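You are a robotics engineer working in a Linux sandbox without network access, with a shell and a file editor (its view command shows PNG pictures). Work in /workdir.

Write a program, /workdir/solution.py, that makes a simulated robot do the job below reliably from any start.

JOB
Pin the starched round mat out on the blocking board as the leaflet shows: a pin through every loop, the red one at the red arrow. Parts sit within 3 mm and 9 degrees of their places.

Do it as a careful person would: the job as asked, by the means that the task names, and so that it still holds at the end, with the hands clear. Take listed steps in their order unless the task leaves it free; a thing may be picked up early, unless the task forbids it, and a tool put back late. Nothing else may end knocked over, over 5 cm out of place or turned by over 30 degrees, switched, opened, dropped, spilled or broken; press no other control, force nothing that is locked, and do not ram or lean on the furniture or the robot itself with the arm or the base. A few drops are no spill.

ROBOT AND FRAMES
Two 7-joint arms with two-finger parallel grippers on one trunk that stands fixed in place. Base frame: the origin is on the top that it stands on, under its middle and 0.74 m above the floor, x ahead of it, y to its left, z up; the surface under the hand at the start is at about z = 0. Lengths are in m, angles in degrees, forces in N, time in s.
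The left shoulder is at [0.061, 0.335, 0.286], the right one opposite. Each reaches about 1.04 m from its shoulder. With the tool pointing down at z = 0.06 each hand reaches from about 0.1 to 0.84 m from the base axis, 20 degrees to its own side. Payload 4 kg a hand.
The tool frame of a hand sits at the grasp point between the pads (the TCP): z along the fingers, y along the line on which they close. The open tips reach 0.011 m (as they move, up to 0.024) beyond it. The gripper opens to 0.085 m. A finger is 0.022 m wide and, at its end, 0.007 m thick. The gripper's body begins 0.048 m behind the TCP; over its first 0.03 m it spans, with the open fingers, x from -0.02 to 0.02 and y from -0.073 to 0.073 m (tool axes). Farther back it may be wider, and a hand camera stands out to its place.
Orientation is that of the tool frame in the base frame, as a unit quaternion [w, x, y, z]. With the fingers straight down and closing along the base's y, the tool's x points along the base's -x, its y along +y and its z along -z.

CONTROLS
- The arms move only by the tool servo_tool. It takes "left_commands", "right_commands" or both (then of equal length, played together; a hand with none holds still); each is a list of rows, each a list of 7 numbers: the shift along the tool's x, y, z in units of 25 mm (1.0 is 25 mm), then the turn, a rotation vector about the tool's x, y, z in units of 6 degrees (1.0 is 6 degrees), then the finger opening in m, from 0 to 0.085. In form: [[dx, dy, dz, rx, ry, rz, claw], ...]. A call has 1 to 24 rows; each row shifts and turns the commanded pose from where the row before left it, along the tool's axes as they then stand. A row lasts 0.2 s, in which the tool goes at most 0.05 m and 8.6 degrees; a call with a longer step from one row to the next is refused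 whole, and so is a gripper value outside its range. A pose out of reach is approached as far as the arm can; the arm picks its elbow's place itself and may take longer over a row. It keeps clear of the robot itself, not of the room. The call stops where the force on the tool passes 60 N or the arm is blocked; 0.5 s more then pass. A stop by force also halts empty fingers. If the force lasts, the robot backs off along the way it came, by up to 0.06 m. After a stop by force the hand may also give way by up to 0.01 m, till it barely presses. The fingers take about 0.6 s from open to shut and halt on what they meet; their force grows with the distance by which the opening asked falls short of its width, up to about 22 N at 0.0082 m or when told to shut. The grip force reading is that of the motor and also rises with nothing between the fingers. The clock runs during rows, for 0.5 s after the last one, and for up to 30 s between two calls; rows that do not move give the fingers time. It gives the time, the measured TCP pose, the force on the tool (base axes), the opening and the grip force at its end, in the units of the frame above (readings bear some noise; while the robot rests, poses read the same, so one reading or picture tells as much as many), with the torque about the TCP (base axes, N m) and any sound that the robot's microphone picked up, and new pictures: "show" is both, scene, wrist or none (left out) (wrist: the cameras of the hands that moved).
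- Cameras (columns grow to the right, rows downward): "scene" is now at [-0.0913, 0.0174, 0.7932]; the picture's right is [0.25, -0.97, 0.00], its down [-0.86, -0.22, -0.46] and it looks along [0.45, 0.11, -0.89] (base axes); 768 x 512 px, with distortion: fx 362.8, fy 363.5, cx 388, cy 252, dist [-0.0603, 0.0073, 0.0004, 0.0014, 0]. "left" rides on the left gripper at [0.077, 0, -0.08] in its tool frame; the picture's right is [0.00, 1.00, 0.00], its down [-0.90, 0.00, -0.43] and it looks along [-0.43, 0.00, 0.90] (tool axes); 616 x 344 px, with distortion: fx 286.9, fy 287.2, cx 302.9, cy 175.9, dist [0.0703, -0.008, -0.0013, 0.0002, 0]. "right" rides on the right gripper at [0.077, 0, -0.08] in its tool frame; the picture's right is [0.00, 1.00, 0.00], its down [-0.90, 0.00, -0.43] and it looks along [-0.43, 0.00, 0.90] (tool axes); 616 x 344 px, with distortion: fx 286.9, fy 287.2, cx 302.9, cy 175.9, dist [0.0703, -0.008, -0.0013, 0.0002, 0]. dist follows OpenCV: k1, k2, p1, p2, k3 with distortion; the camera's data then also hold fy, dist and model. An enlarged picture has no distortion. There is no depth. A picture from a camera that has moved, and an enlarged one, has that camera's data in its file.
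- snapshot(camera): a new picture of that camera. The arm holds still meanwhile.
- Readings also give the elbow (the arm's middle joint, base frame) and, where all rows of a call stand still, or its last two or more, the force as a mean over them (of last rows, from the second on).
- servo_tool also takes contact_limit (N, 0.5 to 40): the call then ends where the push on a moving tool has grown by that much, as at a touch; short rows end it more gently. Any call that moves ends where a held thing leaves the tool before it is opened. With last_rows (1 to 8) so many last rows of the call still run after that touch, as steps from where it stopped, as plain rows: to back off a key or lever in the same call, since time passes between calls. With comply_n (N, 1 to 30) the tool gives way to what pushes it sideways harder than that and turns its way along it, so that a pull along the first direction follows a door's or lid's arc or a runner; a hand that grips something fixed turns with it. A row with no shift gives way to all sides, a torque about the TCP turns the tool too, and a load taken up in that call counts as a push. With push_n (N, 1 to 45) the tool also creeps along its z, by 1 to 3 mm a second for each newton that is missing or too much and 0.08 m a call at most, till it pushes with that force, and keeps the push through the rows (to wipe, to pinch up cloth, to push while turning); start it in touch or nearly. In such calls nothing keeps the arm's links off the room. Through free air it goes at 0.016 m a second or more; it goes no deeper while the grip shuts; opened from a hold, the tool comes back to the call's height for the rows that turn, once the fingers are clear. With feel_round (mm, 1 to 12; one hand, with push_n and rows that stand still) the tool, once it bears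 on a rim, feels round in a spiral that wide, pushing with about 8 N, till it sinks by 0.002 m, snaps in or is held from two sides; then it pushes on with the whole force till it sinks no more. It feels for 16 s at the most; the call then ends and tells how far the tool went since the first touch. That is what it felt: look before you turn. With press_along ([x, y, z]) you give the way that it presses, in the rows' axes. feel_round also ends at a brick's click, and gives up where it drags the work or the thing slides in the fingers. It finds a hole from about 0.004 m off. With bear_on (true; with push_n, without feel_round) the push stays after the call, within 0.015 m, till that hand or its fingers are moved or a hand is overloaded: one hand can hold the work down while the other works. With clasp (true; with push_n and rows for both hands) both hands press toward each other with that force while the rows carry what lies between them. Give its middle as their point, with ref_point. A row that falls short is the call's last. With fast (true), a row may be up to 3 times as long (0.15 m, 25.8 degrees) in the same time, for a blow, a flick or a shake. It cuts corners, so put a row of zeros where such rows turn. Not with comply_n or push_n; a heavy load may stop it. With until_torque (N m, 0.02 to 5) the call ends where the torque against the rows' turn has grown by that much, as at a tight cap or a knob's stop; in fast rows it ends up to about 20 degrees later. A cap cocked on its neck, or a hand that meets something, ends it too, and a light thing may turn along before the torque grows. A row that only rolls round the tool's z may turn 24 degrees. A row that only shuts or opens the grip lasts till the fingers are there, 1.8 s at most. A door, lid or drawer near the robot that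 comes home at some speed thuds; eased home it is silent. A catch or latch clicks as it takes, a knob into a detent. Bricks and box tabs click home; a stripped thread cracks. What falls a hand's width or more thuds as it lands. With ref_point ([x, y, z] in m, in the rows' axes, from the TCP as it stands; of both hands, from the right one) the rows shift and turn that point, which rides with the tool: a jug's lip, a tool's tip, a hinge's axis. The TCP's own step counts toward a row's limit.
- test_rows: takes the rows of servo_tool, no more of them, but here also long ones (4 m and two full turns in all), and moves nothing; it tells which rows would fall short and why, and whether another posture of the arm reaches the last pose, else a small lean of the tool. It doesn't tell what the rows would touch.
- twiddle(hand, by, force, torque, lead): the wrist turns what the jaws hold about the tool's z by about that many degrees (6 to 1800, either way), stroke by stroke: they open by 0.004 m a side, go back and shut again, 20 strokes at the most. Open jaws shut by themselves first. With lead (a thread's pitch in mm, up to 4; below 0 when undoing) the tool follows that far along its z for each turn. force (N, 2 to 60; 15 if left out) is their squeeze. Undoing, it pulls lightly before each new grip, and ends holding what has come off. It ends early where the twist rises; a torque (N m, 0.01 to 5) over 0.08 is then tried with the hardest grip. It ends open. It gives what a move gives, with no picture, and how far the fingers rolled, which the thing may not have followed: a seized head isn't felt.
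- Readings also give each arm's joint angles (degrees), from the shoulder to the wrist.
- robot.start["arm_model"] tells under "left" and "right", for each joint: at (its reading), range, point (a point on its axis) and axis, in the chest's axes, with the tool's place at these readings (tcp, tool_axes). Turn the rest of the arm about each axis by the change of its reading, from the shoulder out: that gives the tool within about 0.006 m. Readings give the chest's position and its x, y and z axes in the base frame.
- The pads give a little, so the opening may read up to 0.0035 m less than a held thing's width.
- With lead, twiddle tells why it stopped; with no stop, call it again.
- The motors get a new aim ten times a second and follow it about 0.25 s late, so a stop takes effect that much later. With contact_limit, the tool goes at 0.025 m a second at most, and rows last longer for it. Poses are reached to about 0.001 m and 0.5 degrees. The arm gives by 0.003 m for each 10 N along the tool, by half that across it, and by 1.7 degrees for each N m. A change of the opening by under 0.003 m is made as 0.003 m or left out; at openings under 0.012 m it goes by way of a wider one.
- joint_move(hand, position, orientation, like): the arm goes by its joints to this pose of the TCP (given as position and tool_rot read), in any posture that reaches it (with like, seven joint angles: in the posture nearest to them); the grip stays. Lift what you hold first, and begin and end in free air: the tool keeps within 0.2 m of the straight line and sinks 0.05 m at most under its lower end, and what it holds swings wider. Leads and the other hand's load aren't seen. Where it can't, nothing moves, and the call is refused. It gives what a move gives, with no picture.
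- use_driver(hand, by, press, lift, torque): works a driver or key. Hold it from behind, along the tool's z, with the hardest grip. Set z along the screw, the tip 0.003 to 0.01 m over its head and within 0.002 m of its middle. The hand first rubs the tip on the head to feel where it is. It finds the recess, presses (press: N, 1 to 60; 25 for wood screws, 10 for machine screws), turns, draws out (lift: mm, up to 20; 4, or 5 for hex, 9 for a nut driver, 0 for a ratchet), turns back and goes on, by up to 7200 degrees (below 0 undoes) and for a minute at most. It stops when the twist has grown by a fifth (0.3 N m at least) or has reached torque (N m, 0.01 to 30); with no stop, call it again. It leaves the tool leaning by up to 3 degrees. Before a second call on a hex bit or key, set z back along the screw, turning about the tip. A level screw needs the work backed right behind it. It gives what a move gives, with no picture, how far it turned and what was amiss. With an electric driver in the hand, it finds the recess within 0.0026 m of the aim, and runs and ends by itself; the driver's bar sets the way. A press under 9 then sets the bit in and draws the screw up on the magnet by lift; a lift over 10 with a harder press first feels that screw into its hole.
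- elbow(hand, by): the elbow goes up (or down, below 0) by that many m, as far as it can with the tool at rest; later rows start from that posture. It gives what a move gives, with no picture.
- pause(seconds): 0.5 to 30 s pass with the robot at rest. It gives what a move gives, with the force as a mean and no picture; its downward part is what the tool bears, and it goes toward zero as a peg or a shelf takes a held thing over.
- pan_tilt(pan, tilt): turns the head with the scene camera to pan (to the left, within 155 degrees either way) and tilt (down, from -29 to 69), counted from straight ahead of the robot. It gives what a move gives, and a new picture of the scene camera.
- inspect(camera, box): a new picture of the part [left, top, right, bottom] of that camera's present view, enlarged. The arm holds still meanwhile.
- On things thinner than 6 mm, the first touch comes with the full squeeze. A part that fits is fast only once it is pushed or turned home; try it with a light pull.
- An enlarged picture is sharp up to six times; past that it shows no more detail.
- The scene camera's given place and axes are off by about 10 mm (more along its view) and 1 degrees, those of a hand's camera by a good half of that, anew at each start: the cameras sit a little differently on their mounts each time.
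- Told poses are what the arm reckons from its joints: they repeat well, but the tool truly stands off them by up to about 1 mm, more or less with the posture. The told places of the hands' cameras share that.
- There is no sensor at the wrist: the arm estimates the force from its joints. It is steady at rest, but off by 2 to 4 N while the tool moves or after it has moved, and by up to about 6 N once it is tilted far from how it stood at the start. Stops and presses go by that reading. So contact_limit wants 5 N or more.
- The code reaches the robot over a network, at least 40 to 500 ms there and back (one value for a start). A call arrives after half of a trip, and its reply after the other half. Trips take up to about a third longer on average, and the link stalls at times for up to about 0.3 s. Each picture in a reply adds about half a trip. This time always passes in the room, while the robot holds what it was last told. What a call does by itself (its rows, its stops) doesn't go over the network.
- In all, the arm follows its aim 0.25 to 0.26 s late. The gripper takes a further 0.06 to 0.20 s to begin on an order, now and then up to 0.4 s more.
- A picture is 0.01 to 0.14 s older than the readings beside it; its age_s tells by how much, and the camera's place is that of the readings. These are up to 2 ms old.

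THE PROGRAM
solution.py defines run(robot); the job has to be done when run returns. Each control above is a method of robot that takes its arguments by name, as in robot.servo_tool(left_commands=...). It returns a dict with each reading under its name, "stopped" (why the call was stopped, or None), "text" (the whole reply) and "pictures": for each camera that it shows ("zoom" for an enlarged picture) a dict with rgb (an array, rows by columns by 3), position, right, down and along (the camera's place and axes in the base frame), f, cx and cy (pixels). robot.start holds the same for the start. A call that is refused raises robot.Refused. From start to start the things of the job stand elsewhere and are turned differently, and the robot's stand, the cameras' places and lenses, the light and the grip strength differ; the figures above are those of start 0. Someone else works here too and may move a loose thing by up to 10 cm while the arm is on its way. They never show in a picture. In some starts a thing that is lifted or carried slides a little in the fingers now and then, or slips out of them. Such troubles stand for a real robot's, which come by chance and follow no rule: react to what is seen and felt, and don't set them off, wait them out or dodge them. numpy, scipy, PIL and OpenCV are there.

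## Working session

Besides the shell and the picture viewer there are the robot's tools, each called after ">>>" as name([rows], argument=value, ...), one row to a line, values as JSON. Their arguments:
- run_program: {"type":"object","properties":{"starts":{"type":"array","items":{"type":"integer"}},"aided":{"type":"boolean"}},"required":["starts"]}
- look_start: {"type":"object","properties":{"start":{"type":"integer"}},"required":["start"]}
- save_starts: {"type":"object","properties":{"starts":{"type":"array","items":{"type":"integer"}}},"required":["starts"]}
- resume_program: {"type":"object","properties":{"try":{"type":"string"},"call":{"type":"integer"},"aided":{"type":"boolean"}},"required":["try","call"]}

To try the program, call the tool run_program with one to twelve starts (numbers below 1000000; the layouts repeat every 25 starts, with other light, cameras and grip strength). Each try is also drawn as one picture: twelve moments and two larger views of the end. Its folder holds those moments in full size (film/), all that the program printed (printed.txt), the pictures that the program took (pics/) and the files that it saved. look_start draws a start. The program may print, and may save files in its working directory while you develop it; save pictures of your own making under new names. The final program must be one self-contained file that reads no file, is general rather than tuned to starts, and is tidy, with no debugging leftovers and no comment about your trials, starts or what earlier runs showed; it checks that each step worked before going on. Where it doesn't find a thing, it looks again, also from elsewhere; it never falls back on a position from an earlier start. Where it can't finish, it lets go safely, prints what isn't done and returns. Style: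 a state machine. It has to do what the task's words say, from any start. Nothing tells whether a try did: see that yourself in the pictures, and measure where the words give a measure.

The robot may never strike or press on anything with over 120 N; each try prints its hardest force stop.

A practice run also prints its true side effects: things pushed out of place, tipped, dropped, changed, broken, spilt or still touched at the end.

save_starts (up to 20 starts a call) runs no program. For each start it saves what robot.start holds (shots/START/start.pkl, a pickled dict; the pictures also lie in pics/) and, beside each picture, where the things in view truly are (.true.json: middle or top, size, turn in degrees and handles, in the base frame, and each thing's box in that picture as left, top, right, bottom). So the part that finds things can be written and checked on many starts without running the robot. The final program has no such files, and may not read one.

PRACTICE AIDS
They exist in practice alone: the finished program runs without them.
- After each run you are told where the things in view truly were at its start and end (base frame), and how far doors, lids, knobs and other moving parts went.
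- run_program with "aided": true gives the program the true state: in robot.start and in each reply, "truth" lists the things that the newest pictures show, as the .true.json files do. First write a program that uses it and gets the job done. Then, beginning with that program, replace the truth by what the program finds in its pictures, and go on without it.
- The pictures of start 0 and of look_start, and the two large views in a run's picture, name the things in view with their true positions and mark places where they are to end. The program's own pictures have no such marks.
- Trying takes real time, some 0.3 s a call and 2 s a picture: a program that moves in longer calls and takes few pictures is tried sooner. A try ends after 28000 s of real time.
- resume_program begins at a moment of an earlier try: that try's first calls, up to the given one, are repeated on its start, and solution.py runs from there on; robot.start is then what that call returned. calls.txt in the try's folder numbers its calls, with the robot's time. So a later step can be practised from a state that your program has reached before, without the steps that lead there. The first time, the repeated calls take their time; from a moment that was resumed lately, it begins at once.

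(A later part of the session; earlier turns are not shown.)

>>> run_program(starts=[214,222,207,208,221,210,224,202,213,200,205,209], aided=false)

```text
start 214: the program ran to its end; ended at 1004 s after 494 calls; force stops 0; side effects: none; picture: runs/022_start214/film.png
truly, at the start (base frame, m): blocking board middle [0.361, 0.107, 0.01], turned -75.0 degrees; starched round mat middle [0.303, -0.167, 0.048], turned -98.0 degrees; red blocking pin middle [0.307, 0.295, 0.007], turned 102.0 degrees; blue blocking pin middle [0.273, 0.447, 0.007], turned -107.0 degrees; blue blocking pin middle [0.351, 0.339, 0.024], turned 99.0 degrees; blue blocking pin middle [0.536, 0.444, 0.007], turned 57.0 degrees; blue blocking pin middle [0.39, 0.346, 0.024], turned 99.0 degrees; blue blocking pin middle [0.496, 0.368, 0.007], turned 62.0 degrees; blue blocking pin middle [0.436, 0.298, 0.007], turned -8.0 degrees; blue blocking pin middle [0.192, 0.304, 0.007], turned -166.0 degrees; blue blocking pin middle [0.272, 0.327, 0.024], turned 99.0 degrees; blue blocking pin middle [0.382, 0.464, 0.007], turned -81.0 degrees; leaflet middle [0.639, 0.167, 0.133], turned -91.0 degrees; pin block middle [0.347, 0.359, 0.01], turned -81.0 degrees
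truly, at the end (base frame, m): blocking board middle [0.361, 0.107, 0.01], turned -75.0 degrees; starched round mat middle [0.361, 0.107, 0.022], turned -111.0 degrees; red blocking pin middle [0.462, 0.134, 0.026], turned -53.0 degrees; blue blocking pin middle [0.295, 0.026, 0.026], turned -66.0 degrees; blue blocking pin middle [0.367, 0.21, 0.026], turned 81.0 degrees; blue blocking pin middle [0.458, 0.069, 0.026], turned 125.0 degrees; blue blocking pin middle [0.305, 0.194, 0.026], turned 72.0 degrees; blue blocking pin middle [0.427, 0.188, 0.026], turned -146.0 degrees; blue blocking pin middle [0.261, 0.08, 0.026], turned -137.0 degrees; blue blocking pin middle [0.417, 0.02, 0.026], turned 105.0 degrees; blue blocking pin middle [0.355, 0.003, 0.026], turned 147.0 degrees; blue blocking pin middle [0.264, 0.144, 0.026], turned -125.0 degrees; wooden peg middle [0.345, -0.47, 0.058], turned 90.0 degrees; wooden peg middle [0.395, -0.47, 0.058], turned 90.0 degrees; wooden peg middle [0.345, -0.52, 0.058], turned 90.0 degrees; pin block middle [0.347, 0.357, 0.01], turned -82.0 degrees
Done: the mat is pinned out.

start 222: the program ran to its end; ended at 1119 s after 517 calls; force stops 0; side effects: none; picture: runs/022_start222/film.png
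truly, at the start (base frame, m): blocking board middle [0.369, 0.115, 0.01], turned -81.0 degrees; starched round mat middle [0.306, -0.108, 0.048], turned -80.0 degrees; red blocking pin middle [0.335, 0.354, 0.024], turned 90.0 degrees; blue blocking pin middle [0.396, 0.474, 0.007], turned 100.0 degrees; blue blocking pin middle [0.375, 0.354, 0.024], turned 90.0 degrees; blue blocking pin middle [0.521, 0.442, 0.007], turned -112.0 degrees; blue blocking pin middle [0.415, 0.356, 0.024], turned 90.0 degrees; blue blocking pin middle [0.458, 0.451, 0.007], turned 111.0 degrees; blue blocking pin middle [0.526, 0.378, 0.007], turned -33.0 degrees; blue blocking pin middle [0.2, 0.315, 0.007], turned 174.0 degrees; blue blocking pin middle [0.283, 0.302, 0.007], turned -94.0 degrees; blue blocking pin middle [0.31, 0.459, 0.007], turned 14.0 degrees; pin block middle [0.375, 0.375, 0.01], turned -90.0 degrees; leaflet middle [0.646, 0.133, 0.133], turned -90.0 degrees
truly, at the end (base frame, m): blocking board middle [0.369, 0.115, 0.01], turned -81.0 degrees; starched round mat middle [0.369, 0.115, 0.022], turned -81.0 degrees; red blocking pin middle [0.471, 0.131, 0.026], turned 65.0 degrees; blue blocking pin middle [0.276, 0.162, 0.026], turned -135.0 degrees; blue blocking pin middle [0.385, 0.217, 0.026], turned 75.0 degrees; blue blocking pin middle [0.295, 0.041, 0.026], turned -5.0 degrees; blue blocking pin middle [0.352, 0.012, 0.026], turned 40.0 degrees; blue blocking pin middle [0.442, 0.189, 0.026], turned -175.0 degrees; blue blocking pin middle [0.322, 0.208, 0.026], turned 180.0 degrees; blue blocking pin middle [0.462, 0.067, 0.026], turned 61.0 degrees; blue blocking pin middle [0.266, 0.099, 0.026], turned -55.0 degrees; blue blocking pin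 middle [0.416, 0.023, 0.026], turned -10.0 degrees; wooden peg middle [0.345, -0.47, 0.058], turned 90.0 degrees; wooden peg middle [0.395, -0.47, 0.058], turned 90.0 degrees; wooden peg middle [0.345, -0.52, 0.058], turned 90.0 degrees; pin block middle [0.374, 0.374, 0.01], turned -90.0 degrees
grip_pin: the pin has moved
inspect_pin: the pin is no longer there
Done: the mat is pinned out.

start 207: the program ran to its end; ended at 1053 s after 555 calls; force stops 0; side effects: none; picture: runs/022_start207/film.png
truly, at the start (base frame, m): blocking board middle [0.296, 0.367, 0.01], turned -78.0 degrees; starched round mat middle [0.327, 0.115, 0.048], turned -104.0 degrees; red blocking pin middle [0.264, 0.571, 0.007], turned -50.0 degrees; blue blocking pin middle [0.36, 0.711, 0.007], turned 118.0 degrees; blue blocking pin middle [0.325, 0.604, 0.024], turned 90.0 degrees; blue blocking pin middle [0.391, 0.705, 0.007], turned 170.0 degrees; blue blocking pin middle [0.412, 0.562, 0.007], turned -82.0 degrees; blue blocking pin middle [0.455, 0.644, 0.007], turned -1.0 degrees; blue blocking pin middle [0.459, 0.616, 0.007], turned 106.0 degrees; blue blocking pin middle [0.054, 0.625, 0.007], turned 42.0 degrees; blue blocking pin middle [0.066, 0.469, 0.007], turned 127.0 degrees; blue blocking pin middle [0.182, 0.625, 0.007], turned 44.0 degrees; pin block middle [0.325, 0.625, 0.01], turned -90.0 degrees; wooden peg middle [0.345, -0.22, 0.058], turned 90.0 degrees; wooden peg middle [0.295, -0.22, 0.058], turned 90.0 degrees; steel spindle middle [0.4, -0.245, 0.059], turned 90.0 degrees
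truly, at the end (base frame, m): blocking board middle [0.296, 0.367, 0.01], turned -78.0 degrees; starched round mat middle [0.296, 0.368, 0.022], turned -114.0 degrees; red blocking pin middle [0.398, 0.388, 0.026], turned 5.0 degrees; blue blocking pin middle [0.201, 0.41, 0.026], turned -36.0 degrees; blue blocking pin middle [0.308, 0.47, 0.026], turned 40.0 degrees; blue blocking pin middle [0.391, 0.324, 0.026], turned -74.0 degrees; blue blocking pin middle [0.194, 0.346, 0.026], turned -45.0 degrees; blue blocking pin middle [0.348, 0.276, 0.026], turned -155.0 degrees; blue blocking pin middle [0.366, 0.444, 0.026], turned -105.0 degrees; blue blocking pin middle [0.226, 0.29, 0.026], turned -34.0 degrees; blue blocking pin middle [0.285, 0.263, 0.026], turned -163.0 degrees; blue blocking pin middle [0.245, 0.457, 0.026], turned -81.0 degrees; wooden peg middle [0.295, -0.27, 0.058], turned 90.0 degrees; wooden peg middle [0.345, -0.27, 0.058], turned 90.0 degrees; wooden peg middle [0.295, -0.22, 0.058], turned 90.0 degrees; wooden peg middle [0.345, -0.22, 0.058], turned 90.0 degrees
set_pin: stopped in row 5 (left hand): the held thing left the tool; the commanded pose is now the measured one
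Done: the mat is pinned out.

start 208: the program ran to its end; ended at 1145 s after 515 calls; force stops 0; side effects: none; picture: runs/022_start208/film.png
truly, at the start (base frame, m): blocking board middle [0.278, 0.029, 0.01], turned 41.0 degrees; starched round mat middle [0.133, -0.139, 0.048], turned -127.0 degrees; red blocking pin middle [0.373, 0.203, 0.007], turned -98.0 degrees; blue blocking pin middle [0.513, 0.263, 0.007], turned -55.0 degrees; blue blocking pin middle [0.445, 0.197, 0.024], turned 45.0 degrees; blue blocking pin middle [0.51, 0.293, 0.007], turned 36.0 degrees; blue blocking pin middle [0.419, 0.141, 0.007], turned 87.0 degrees; blue blocking pin middle [0.586, 0.218, 0.007], turned -52.0 degrees; blue blocking pin middle [0.496, 0.066, 0.007], turned 13.0 degrees; blue blocking pin middle [0.367, 0.317, 0.007], turned -129.0 degrees; blue blocking pin middle [0.325, 0.296, 0.007], turned 21.0 degrees; blue blocking pin middle [0.446, 0.255, 0.024], turned 45.0 degrees; leaflet middle [0.494, -0.135, 0.133], turned -135.0 degrees; pin block middle [0.46, 0.212, 0.01], turned -135.0 degrees
truly, at the end (base frame, m): blocking board middle [0.278, 0.029, 0.01], turned 41.0 degrees; starched round mat middle [0.278, 0.029, 0.022], turned -139.0 degrees; red blocking pin middle [0.209, 0.107, 0.026], turned -45.0 degrees; blue blocking pin middle [0.38, 0.006, 0.026], turned 93.0 degrees; blue blocking pin middle [0.373, 0.07, 0.026], turned 30.0 degrees; blue blocking pin middle [0.177, 0.052, 0.026], turned -116.0 degrees; blue blocking pin middle [0.347, -0.049, 0.026], turned -65.0 degrees; blue blocking pin middle [0.287, -0.075, 0.026], turned -46.0 degrees; blue blocking pin middle [0.183, -0.012, 0.026],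 turned -65.0 degrees; blue blocking pin middle [0.268, 0.133, 0.026], turned 105.0 degrees; blue blocking pin middle [0.226, -0.06, 0.026], turned -59.0 degrees; blue blocking pin middle [0.331, 0.118, 0.026], turned 35.0 degrees; leaflet middle [0.494, -0.135, 0.133], turned -135.0 degrees; pin block middle [0.457, 0.211, 0.01], turned -135.0 degrees; drying stand middle [0.133, -0.139, 0.023], turned 43.0 degrees
grip_pin: the fingers met something on their way
Done: the mat is pinned out.

start 221: the program ran to its end; ended at 864 s after 464 calls; force stops 0; side effects: none; picture: runs/022_start221/film.png
truly, at the start (base frame, m): blocking board middle [0.343, 0.352, 0.01], turned -82.0 degrees; starched round mat middle [0.364, 0.061, 0.048], turned -87.0 degrees; red blocking pin middle [0.336, 0.55, 0.024], turned 89.0 degrees; blue blocking pin middle [0.325, 0.696, 0.007], turned -24.0 degrees; blue blocking pin middle [0.376, 0.549, 0.024], turned 89.0 degrees; blue blocking pin middle [0.417, 0.589, 0.024], turned 89.0 degrees; blue blocking pin middle [0.416, 0.549, 0.024], turned 89.0 degrees; blue blocking pin middle [0.483, 0.652, 0.007], turned -70.0 degrees; blue blocking pin middle [0.502, 0.539, 0.007], turned -100.0 degrees; blue blocking pin middle [0.174, 0.601, 0.007], turned -155.0 degrees; blue blocking pin middle [0.231, 0.607, 0.007], turned -134.0 degrees; blue blocking pin middle [0.38, 0.681, 0.007], turned -78.0 degrees; pin block middle [0.376, 0.569, 0.01], turned -91.0 degrees; wooden peg middle [0.395, -0.27, 0.058], turned 90.0 degrees; wooden peg middle [0.345, -0.27, 0.058], turned 90.0 degrees; wooden peg middle [0.395, -0.32, 0.058], turned 90.0 degrees
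truly, at the end (base frame, m): blocking board middle [0.343, 0.352, 0.01], turned -82.0 degrees; starched round mat middle [0.343, 0.352, 0.022], turned -82.0 degrees; red blocking pin middle [0.446, 0.366, 0.026], turned 58.0 degrees; blue blocking pin middle [0.434, 0.303, 0.026], turned 35.0 degrees; blue blocking pin middle [0.24, 0.337, 0.026], turned 134.0 degrees; blue blocking pin middle [0.324, 0.25, 0.026], turned 105.0 degrees; blue blocking pin middle [0.361, 0.454, 0.026], turned 139.0 degrees; blue blocking pin middle [0.268, 0.28, 0.026], turned -50.0 degrees; blue blocking pin middle [0.297, 0.445, 0.026], turned 115.0 degrees; blue blocking pin middle [0.417, 0.424, 0.026], turned -145.0 degrees; blue blocking pin middle [0.388, 0.258, 0.026], turned -166.0 degrees; blue blocking pin middle [0.251, 0.4, 0.026], turned -50.0 degrees; wooden peg middle [0.345, -0.32, 0.058], turned 90.0 degrees; wooden peg middle [0.345, -0.27, 0.058], turned 90.0 degrees; wooden peg middle [0.395, -0.32, 0.058], turned 90.0 degrees; wooden peg middle [0.395, -0.27, 0.058], turned 90.0 degrees
Done: the mat is pinned out.

start 210: the program ran to its end; ended at 1100 s after 643 calls; force stops 0; side effects: none; picture: runs/022_start210/film.png
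truly, at the start (base frame, m): blocking board middle [0.353, 0.138, 0.01], turned -85.0 degrees; starched round mat middle [0.272, -0.144, 0.048], turned -68.0 degrees; red blocking pin middle [0.335, 0.354, 0.024], turned 90.0 degrees; blue blocking pin middle [0.367, 0.454, 0.007], turned -168.0 degrees; blue blocking pin middle [0.375, 0.354, 0.024], turned 90.0 degrees; blue blocking pin middle [0.465, 0.465, 0.007], turned 116.0 degrees; blue blocking pin middle [0.415, 0.356, 0.024], turned 90.0 degrees; blue blocking pin middle [0.527, 0.386, 0.007], turned 85.0 degrees; blue blocking pin middle [0.505, 0.336, 0.007], turned 157.0 degrees; blue blocking pin middle [0.229, 0.466, 0.007], turned 18.0 degrees; blue blocking pin middle [0.295, 0.354, 0.024], turned 90.0 degrees; blue blocking pin middle [0.284, 0.458, 0.007], turned 135.0 degrees; pin block middle [0.375, 0.375, 0.01], turned -90.0 degrees; leaflet middle [0.64, 0.077, 0.133], turned -91.0 degrees
truly, at the end (base frame, m): blocking board middle [0.353, 0.138, 0.01], turned -85.0 degrees; starched round mat middle [0.353, 0.139, 0.022], turned -85.0 degrees; red blocking pin middle [0.456, 0.147, 0.026], turned 66.0 degrees; blue blocking pin middle [0.432, 0.206, 0.026], turned -115.0 degrees; blue blocking pin middle [0.442, 0.084, 0.026], turned -57.0 degrees; blue blocking pin middle [0.264, 0.192, 0.026], turned -65.0 degrees; blue blocking pin middle [0.377, 0.24, 0.026], turned 122.0 degrees; blue blocking pin middle [0.312, 0.235, 0.026], turned -145.0 degrees; blue blocking pin middle [0.329, 0.037, 0.026], turned -45.0 degrees; blue blocking pin middle [0.274, 0.071, 0.026], turned -136.0 degrees; blue blocking pin middle [0.25, 0.129, 0.026], turned 26.0 degrees; blue blocking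 pin middle [0.393, 0.043, 0.026], turned -65.0 degrees; wooden peg middle [0.345, -0.47, 0.058], turned 90.0 degrees; wooden peg middle [0.395, -0.47, 0.058], turned 90.0 degrees; wooden peg middle [0.345, -0.52, 0.058], turned 90.0 degrees; pin block middle [0.374, 0.373, 0.01], turned -90.0 degrees
set_pin: stopped in row 5 (left hand): the held thing left the tool; the commanded pose is now the measured one
reject_pin: the pin does not sit in its hole
grip_pin: there is no room to grip the pin
lay_pin: stopped in row 9 (left hand): the held thing left the tool; the commanded pose is now the measured one
Done: the mat is pinned out.

start 224: the program ran to its end; ended at 1355 s after 692 calls; force stops 0; side effects: none; picture: runs/022_start224/film.png
truly, at the start (base frame, m): blocking board middle [0.298, 0.133, 0.01], turned -98.0 degrees; starched round mat middle [0.367, -0.154, 0.048], turned -108.0 degrees; red blocking pin middle [0.292, 0.37, 0.024], turned 87.0 degrees; blue blocking pin middle [0.342, 0.491, 0.007], turned -176.0 degrees; blue blocking pin middle [0.332, 0.368, 0.024], turned 87.0 degrees; blue blocking pin middle [0.374, 0.407, 0.024], turned 87.0 degrees; blue blocking pin middle [0.371, 0.368, 0.024], turned 87.0 degrees; blue blocking pin middle [0.414, 0.405, 0.024], turned 87.0 degrees; blue blocking pin middle [0.401, 0.31, 0.007], turned -47.0 degrees; blue blocking pin middle [0.188, 0.394, 0.007], turned -107.0 degrees; blue blocking pin middle [0.285, 0.492, 0.007], turned 62.0 degrees; pin block middle [0.333, 0.389, 0.01], turned -93.0 degrees; leaflet middle [0.571, 0.276, 0.133], turned -88.0 degrees
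truly, at the end (base frame, m): blocking board middle [0.298, 0.133, 0.01], turned -98.0 degrees; starched round mat middle [0.299, 0.134, 0.022], turned -98.0 degrees; red blocking pin middle [0.401, 0.12, 0.026], turned 154.0 degrees; blue blocking pin middle [0.222, 0.205, 0.026], turned -135.0 degrees; blue blocking pin middle [0.344, 0.227, 0.026], turned 40.0 degrees; blue blocking pin middle [0.28, 0.236, 0.026], turned 73.0 degrees; blue blocking pin middle [0.254, 0.039, 0.026], turned 33.0 degrees; blue blocking pin middle [0.317, 0.031, 0.026], turned 58.0 degrees; blue blocking pin middle [0.195, 0.148, 0.026], turned -123.0 degrees; blue blocking pin middle [0.389, 0.184, 0.026], turned 165.0 degrees; blue blocking pin middle [0.373, 0.062, 0.026], turned -12.0 degrees; blue blocking pin middle [0.207, 0.084, 0.026], turned 112.0 degrees; wooden peg middle [0.295, -0.47, 0.058], turned 90.0 degrees; wooden peg middle [0.345, -0.47, 0.058], turned 90.0 degrees; wooden peg middle [0.295, -0.52, 0.058], turned 90.0 degrees; wooden peg middle [0.345, -0.52, 0.058], turned 90.0 degrees
lay_mat: stopped in row 4 (left hand): the held thing left the tool; the commanded pose is now the measured one
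set_pin: stopped in row 9 (left hand): the held thing left the tool; the commanded pose is now the measured one
lay_pin: stopped in row 4 (left hand): the held thing left the tool; the commanded pose is now the measured one
set_pin: stopped in row 6 (left hand): the held thing left the tool; the commanded pose is now the measured one
grip_pin: the pin has moved
set_pin: stopped in row 10 (left hand): the held thing left the tool; the commanded pose is now the measured one
grip_pin: the pin has moved
grip_pin: the pin has moved
inspect_pin: how the pin lies does not show
set_pin: the pin sits badly in the fingers or does not go in
lay_pin: stopped in row 6 (left hand): the held thing left the tool; the commanded pose is now the measured one
Done: the mat is pinned out.

start 202: the program ran to its end; ended at 813 s after 434 calls; force stops 0; side effects: none; picture: runs/022_start202/film.png
truly, at the start (base frame, m): blocking board middle [0.371, 0.141, 0.01], turned -93.0 degrees; starched round mat middle [0.346, -0.099, 0.048], turned -81.0 degrees; red blocking pin middle [0.348, 0.303, 0.007], turned -21.0 degrees; blue blocking pin middle [0.375, 0.396, 0.024], turned 90.0 degrees; blue blocking pin middle [0.375, 0.354, 0.024], turned 90.0 degrees; blue blocking pin middle [0.521, 0.419, 0.007], turned 172.0 degrees; blue blocking pin middle [0.415, 0.356, 0.024], turned 90.0 degrees; blue blocking pin middle [0.455, 0.396, 0.024], turned 90.0 degrees; blue blocking pin middle [0.483, 0.301, 0.007], turned -145.0 degrees; blue blocking pin middle [0.206, 0.44, 0.007], turned 35.0 degrees; blue blocking pin middle [0.198, 0.341, 0.007], turned 5.0 degrees; blue blocking pin middle [0.335, 0.396, 0.024], turned 90.0 degrees; pin block middle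 [0.375, 0.375, 0.01], turned -90.0 degrees; drying stand middle [0.346, -0.099, 0.023], turned 88.0 degrees; leaflet middle [0.629, 0.123, 0.133], turned -92.0 degrees
truly, at the end (base frame, m): blocking board middle [0.371, 0.141, 0.01], turned -93.0 degrees; starched round mat middle [0.372, 0.141, 0.022], turned -93.0 degrees; red blocking pin middle [0.475, 0.136, 0.026], turned 5.0 degrees; blue blocking pin middle [0.344, 0.241, 0.026], turned 90.0 degrees; blue blocking pin middle [0.408, 0.238, 0.026], turned 40.0 degrees; blue blocking pin middle [0.29, 0.207, 0.026], turned -45.0 degrees; blue blocking pin middle [0.333, 0.044, 0.026], turned 40.0 degrees; blue blocking pin middle [0.284, 0.084, 0.026], turned 51.0 degrees; blue blocking pin middle [0.266, 0.147, 0.026], turned -75.0 degrees; blue blocking pin middle [0.452, 0.075, 0.026], turned -20.0 degrees; blue blocking pin middle [0.458, 0.197, 0.026], turned -170.0 degrees; blue blocking pin middle [0.398, 0.04, 0.026], turned 40.0 degrees; wooden peg middle [0.345, -0.47, 0.058], turned 90.0 degrees; wooden peg middle [0.395, -0.47, 0.058], turned 90.0 degrees; wooden peg middle [0.345, -0.52, 0.058], turned 90.0 degrees; pin block middle [0.373, 0.376, 0.01], turned -89.0 degrees
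Done: the mat is pinned out.

start 213: the program ran to its end; ended at 903 s after 511 calls; force stops 0; side effects: none; picture: runs/022_start213/film.png
truly, at the start (base frame, m): blocking board middle [0.369, 0.141, 0.01], turned -91.0 degrees; starched round mat middle [0.361, -0.118, 0.048], turned -106.0 degrees; red blocking pin middle [0.332, 0.307, 0.007], turned -4.0 degrees; blue blocking pin middle [0.375, 0.396, 0.024], turned 90.0 degrees; blue blocking pin middle [0.413, 0.315, 0.007], turned 106.0 degrees; blue blocking pin middle [0.434, 0.486, 0.007], turned 68.0 degrees; blue blocking pin middle [0.415, 0.356, 0.024], turned 90.0 degrees; blue blocking pin middle [0.575, 0.41, 0.007], turned -76.0 degrees; blue blocking pin middle [0.51, 0.321, 0.007], turned 73.0 degrees; blue blocking pin middle [0.228, 0.48, 0.007], turned -69.0 degrees; blue blocking pin middle [0.127, 0.242, 0.007], turned 100.0 degrees; blue blocking pin middle [0.322, 0.458, 0.007], turned -13.0 degrees; leaflet middle [0.639, 0.131, 0.133], turned -90.0 degrees; pin block middle [0.375, 0.375, 0.01], turned -90.0 degrees
truly, at the end (base frame, m): blocking board middle [0.369, 0.141, 0.01], turned -91.0 degrees; starched round mat middle [0.369, 0.141, 0.022], turned -92.0 degrees; red blocking pin middle [0.473, 0.138, 0.026], turned 141.0 degrees; blue blocking pin middle [0.339, 0.24, 0.026], turned 91.0 degrees; blue blocking pin middle [0.264, 0.143, 0.026], turned -85.0 degrees; blue blocking pin middle [0.283, 0.081, 0.026], turned -44.0 degrees; blue blocking pin middle [0.403, 0.238, 0.026], turned 79.0 degrees; blue blocking pin middle [0.454, 0.199, 0.026], turned -170.0 degrees; blue blocking pin middle [0.333, 0.042, 0.026], turned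 -84.0 degrees; blue blocking pin middle [0.451, 0.077, 0.026], turned 107.0 degrees; blue blocking pin middle [0.398, 0.04, 0.026], turned -49.0 degrees; blue blocking pin middle [0.286, 0.204, 0.026], turned 91.0 degrees; wooden peg middle [0.345, -0.47, 0.058], turned 90.0 degrees; wooden peg middle [0.395, -0.47, 0.058], turned 90.0 degrees; wooden peg middle [0.345, -0.52, 0.058], turned 90.0 degrees; pin block middle [0.375, 0.377, 0.01], turned -90.0 degrees
inspect_pin: the pin is no longer there
Done: the mat is pinned out.

start 200: the program ran to its end; ended at 897 s after 466 calls; force stops 0; side effects: none; picture: runs/022_start200/film.png
truly, at the start (base frame, m): blocking board middle [0.348, 0.105, 0.01], turned 169.0 degrees; starched round mat middle [0.265, -0.139, 0.048], turned -74.0 degrees; red blocking pin middle [0.339, 0.304, 0.007], turned 105.0 degrees; blue blocking pin middle [0.37, 0.449, 0.007], turned 5.0 degrees; blue blocking pin middle [0.424, 0.304, 0.007], turned 133.0 degrees; blue blocking pin middle [0.43, 0.488, 0.007], turned -14.0 degrees; blue blocking pin middle [0.415, 0.356, 0.024], turned 90.0 degrees; blue blocking pin middle [0.5, 0.473, 0.007], turned 98.0 degrees; blue blocking pin middle [0.475, 0.3, 0.007], turned -49.0 degrees; blue blocking pin middle [0.248, 0.491, 0.007], turned 13.0 degrees; blue blocking pin middle [0.255, 0.298, 0.007], turned 58.0 degrees; blue blocking pin middle [0.335, 0.396, 0.024], turned 90.0 degrees; pin block middle [0.375, 0.375, 0.01], turned -90.0 degrees; leaflet middle [0.629, 0.126, 0.133], turned -92.0 degrees
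truly, at the end (base frame, m): blocking board middle [0.348, 0.105, 0.01], turned 169.0 degrees; starched round mat middle [0.349, 0.106, 0.022], turned -82.0 degrees; red blocking pin middle [0.329, 0.003, 0.026], turned -57.0 degrees; blue blocking pin middle [0.393, 0.011, 0.026], turned -40.0 degrees; blue blocking pin middle [0.44, 0.055, 0.026], turned -5.0 degrees; blue blocking pin middle [0.303, 0.199, 0.026], turned -105.0 degrees; blue blocking pin middle [0.451, 0.118, 0.026], turned 35.0 degrees; blue blocking pin middle [0.273, 0.034, 0.026], turned 166.0 degrees; blue blocking pin middle [0.257, 0.155, 0.026], turned -116.0 degrees; blue blocking pin middle [0.424, 0.176, 0.026], turned 140.0 degrees; blue blocking pin middle [0.367, 0.207, 0.026], turned -171.0 degrees; blue blocking pin middle [0.245, 0.092, 0.026], turned 15.0 degrees; wooden peg middle [0.345, -0.47, 0.058], turned 90.0 degrees; wooden peg middle [0.395, -0.47, 0.058], turned 90.0 degrees; wooden peg middle [0.345, -0.52, 0.058], turned 90.0 degrees; pin block middle [0.375, 0.375, 0.01], turned -90.0 degrees
lay_pin: stopped in row 5 (left hand): the held thing left the tool; the commanded pose is now the measured one
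Done: the mat is pinned out.

start 205: the program ran to its end; ended at 1006 s after 501 calls; force stops 0; side effects: none; picture: runs/022_start205/film.png
truly, at the start (base frame, m): blocking board middle [0.36, 0.181, 0.01], turned 77.0 degrees; starched round mat middle [0.376, -0.093, 0.048], turned -101.0 degrees; red blocking pin middle [0.335, 0.404, 0.024], turned 90.0 degrees; blue blocking pin middle [0.476, 0.541, 0.007], turned 136.0 degrees; blue blocking pin middle [0.369, 0.365, 0.007], turned -22.0 degrees; blue blocking pin middle [0.415, 0.446, 0.024], turned 90.0 degrees; blue blocking pin middle [0.415, 0.406, 0.024], turned 90.0 degrees; blue blocking pin middle [0.54, 0.514, 0.007], turned 31.0 degrees; blue blocking pin middle [0.455, 0.404, 0.024], turned 90.0 degrees; blue blocking pin middle [0.182, 0.459, 0.007], turned 2.0 degrees; blue blocking pin middle [0.187, 0.394, 0.007], turned -15.0 degrees; blue blocking pin middle [0.271, 0.529, 0.007], turned 101.0 degrees; pin block middle [0.375, 0.425, 0.01], turned -90.0 degrees; leaflet middle [0.633, 0.227, 0.133], turned -90.0 degrees
truly, at the end (base frame, m): blocking board middle [0.36, 0.181, 0.01], turned 77.0 degrees; starched round mat middle [0.36, 0.181, 0.022], turned -103.0 degrees; red blocking pin middle [0.259, 0.204, 0.026], turned 50.0 degrees; blue blocking pin middle [0.291, 0.259, 0.026], turned -126.0 degrees; blue blocking pin middle [0.461, 0.157, 0.026], turned 139.0 degrees; blue blocking pin middle [0.351, 0.284, 0.026], turned 100.0 degrees; blue blocking pin middle [0.306, 0.091, 0.026], turned 40.0 degrees; blue blocking pin middle [0.429, 0.102, 0.026], turned -15.0 degrees; blue blocking pin middle [0.414, 0.269, 0.026], turned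 90.0 degrees; blue blocking pin middle [0.264, 0.14, 0.026], turned -88.0 degrees; blue blocking pin middle [0.37, 0.077, 0.026], turned 6.0 degrees; blue blocking pin middle [0.456, 0.221, 0.026], turned 157.0 degrees; wooden peg middle [0.345, -0.42, 0.058], turned 90.0 degrees; wooden peg middle [0.395, -0.42, 0.058], turned 90.0 degrees; wooden peg middle [0.345, -0.47, 0.058], turned 90.0 degrees; wooden peg middle [0.395, -0.47, 0.058], turned 90.0 degrees
Done: the mat is pinned out.

start 209: the program ran to its end; ended at 1120 s after 583 calls; force stops 0; side effects: none; picture: runs/022_start209/film.png
truly, at the start (base frame, m): blocking board middle [0.358, 0.115, 0.01], turned -80.0 degrees; starched round mat middle [0.371, -0.161, 0.048], turned -78.0 degrees; red blocking pin middle [0.335, 0.354, 0.024], turned 90.0 degrees; blue blocking pin middle [0.381, 0.474, 0.007], turned -7.0 degrees; blue blocking pin middle [0.358, 0.301, 0.007], turned -169.0 degrees; blue blocking pin middle [0.451, 0.451, 0.007], turned 1.0 degrees; blue blocking pin middle [0.415, 0.356, 0.024], turned 90.0 degrees; blue blocking pin middle [0.561, 0.434, 0.007], turned -105.0 degrees; blue blocking pin middle [0.444, 0.299, 0.007], turned -60.0 degrees; blue blocking pin middle [0.332, 0.49, 0.007], turned -159.0 degrees; blue blocking pin middle [0.231, 0.362, 0.007], turned -51.0 degrees; blue blocking pin middle [0.335, 0.396, 0.024], turned 90.0 degrees; pin block middle [0.375, 0.375, 0.01], turned -90.0 degrees; leaflet middle [0.628, 0.14, 0.133], turned -89.0 degrees
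truly, at the end (base frame, m): blocking board middle [0.358, 0.115, 0.01], turned -80.0 degrees; starched round mat middle [0.359, 0.115, 0.022], turned -80.0 degrees; red blocking pin middle [0.461, 0.134, 0.026], turned 55.0 degrees; blue blocking pin middle [0.286, 0.041, 0.026], turned 145.0 degrees; blue blocking pin middle [0.256, 0.097, 0.026], turned -25.0 degrees; blue blocking pin middle [0.43, 0.19, 0.026], turned 140.0 degrees; blue blocking pin middle [0.344, 0.012, 0.026], turned 41.0 degrees; blue blocking pin middle [0.264, 0.16, 0.026], turned -125.0 degrees; blue blocking pin middle [0.373, 0.218, 0.026], turned 155.0 degrees; blue blocking pin middle [0.452, 0.069, 0.026], turned -35.0 degrees; blue blocking pin middle [0.309, 0.207, 0.026], turned 175.0 degrees; blue blocking pin middle [0.407, 0.023, 0.026], turned 131.0 degrees; wooden peg middle [0.345, -0.47, 0.058], turned 90.0 degrees; wooden peg middle [0.395, -0.47, 0.058], turned 90.0 degrees; wooden peg middle [0.345, -0.52, 0.058], turned 90.0 degrees; pin block middle [0.374, 0.377, 0.01], turned -90.0 degrees
Done: the mat is pinned out.
```

```bash
cd /workdir && md5sum solution.py && wc -l solution.py && ls runs | tail -15 && sed -n 1,80p solution.py
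```

```text
48ccd1a503594bfe88d7d908b807aa27  solution.py
2389 solution.py
020_start114
020_start122
021_start114
022_start200
022_start202
022_start205
022_start207
022_start208
022_start209
022_start210
022_start213
022_start214
022_start221
022_start222
022_start224
"""Pins a starched round mat out on a blocking board, in the order that the leaflet shows.

One arm does the work while the other stays parked. The cameras are first calibrated on the
board's holes. The mat is carried by one of its loops. A lying pin is gripped with the hand
leaning one way and set with the hand leaning the other way, which stands it upright; a pin
that cannot be gripped like that is first laid down on a free part of the table.
"""
import contextlib
import functools
import itertools
from dataclasses import dataclass

import cv2
import numpy as np
from scipy.optimize import least_squares
from scipy.spatial.transform import Rotation

# Sizes of the things, in m.
BOARD_SIDE, BOARD_TOP = 0.26, 0.02
OUTER_RING, INNER_RING, HOLE_RADIUS, LOOPS = 0.104, 0.068, 0.0024, 10
MAT_RADIUS, MAT_THICK = 0.0974, 0.004
LOOP_RADIUS, YARN_RADIUS = 0.0064, 0.0019
BLOCK_SIZE, BLOCK_TOP = (0.205, 0.08), 0.02
STAND_RADIUS, STAND_TOP = 0.08, 0.046
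LEAFLET_WIDTH, LEAFLET_DEPTH, LEAFLET_TOP = 0.42, 0.15, 0.265
HEAD_RADIUS, HEAD_HALF, SHAFT_RADIUS, PIN_TIP = 0.007, 0.0105, 0.002, 0.0275
FINGER_HALF, FINGER_TIP, WIDE_FINGER_TIP = 0.011, 0.024, 0.0224
MAT_TOP = BOARD_TOP + MAT_THICK
HEAD_IN_BLOCK, HEAD_IN_BOARD = 0.0325, 0.0345

# The leaflet's steps 3 to 6: holes counted round the ring from the red arrow, with their pins.
PIN_ORDER = [(0, "red")] + [(hole, "blue") for hole in (5, 2, 7, 3, 8, 1, 6, 4, 9)]

UP = np.array([0.0, 0.0, 1.0])
LEAFLET_FACE = np.array([-LEAFLET_TOP, 0, LEAFLET_DEPTH]) / np.hypot(LEAFLET_TOP, LEAFLET_DEPTH)


class Setback(Exception):
    """A step did not work; the state machine looks again and retries."""


class Refusal(Setback):
    """The robot would not carry out a call."""


# ---------------------------------------------------------------- geometry

def turn(axis, degrees):
    return Rotation.from_euler(axis, degrees, degrees=True).as_matrix()


def pose(rotation, position):
    matrix = np.eye(4)
    matrix[:3, :3], matrix[:3, 3] = rotation, position
    return matrix


def nudge(six):
    """The pose of a shift (first three numbers) and a rotation vector (last three)."""
    return pose(Rotation.from_rotvec(six[3:6]).as_matrix(), six[:3])


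def shifted(frame, shift):
    return pose(frame[:3, :3], frame[:3, 3] + shift)


def apply(frame, points):
    return np.asarray(points) @ frame[:3, :3].T + frame[:3, 3]


def inverse(frame):
    return pose(frame[:3, :3].T, -frame[:3, :3].T @ frame[:3, 3])


def length(vectors):
    return np.linalg.norm(vectors, axis=-1)


def unit(vectors):
    return vectors / np.maximum(length(vectors), 1e-12)[..., None]
```

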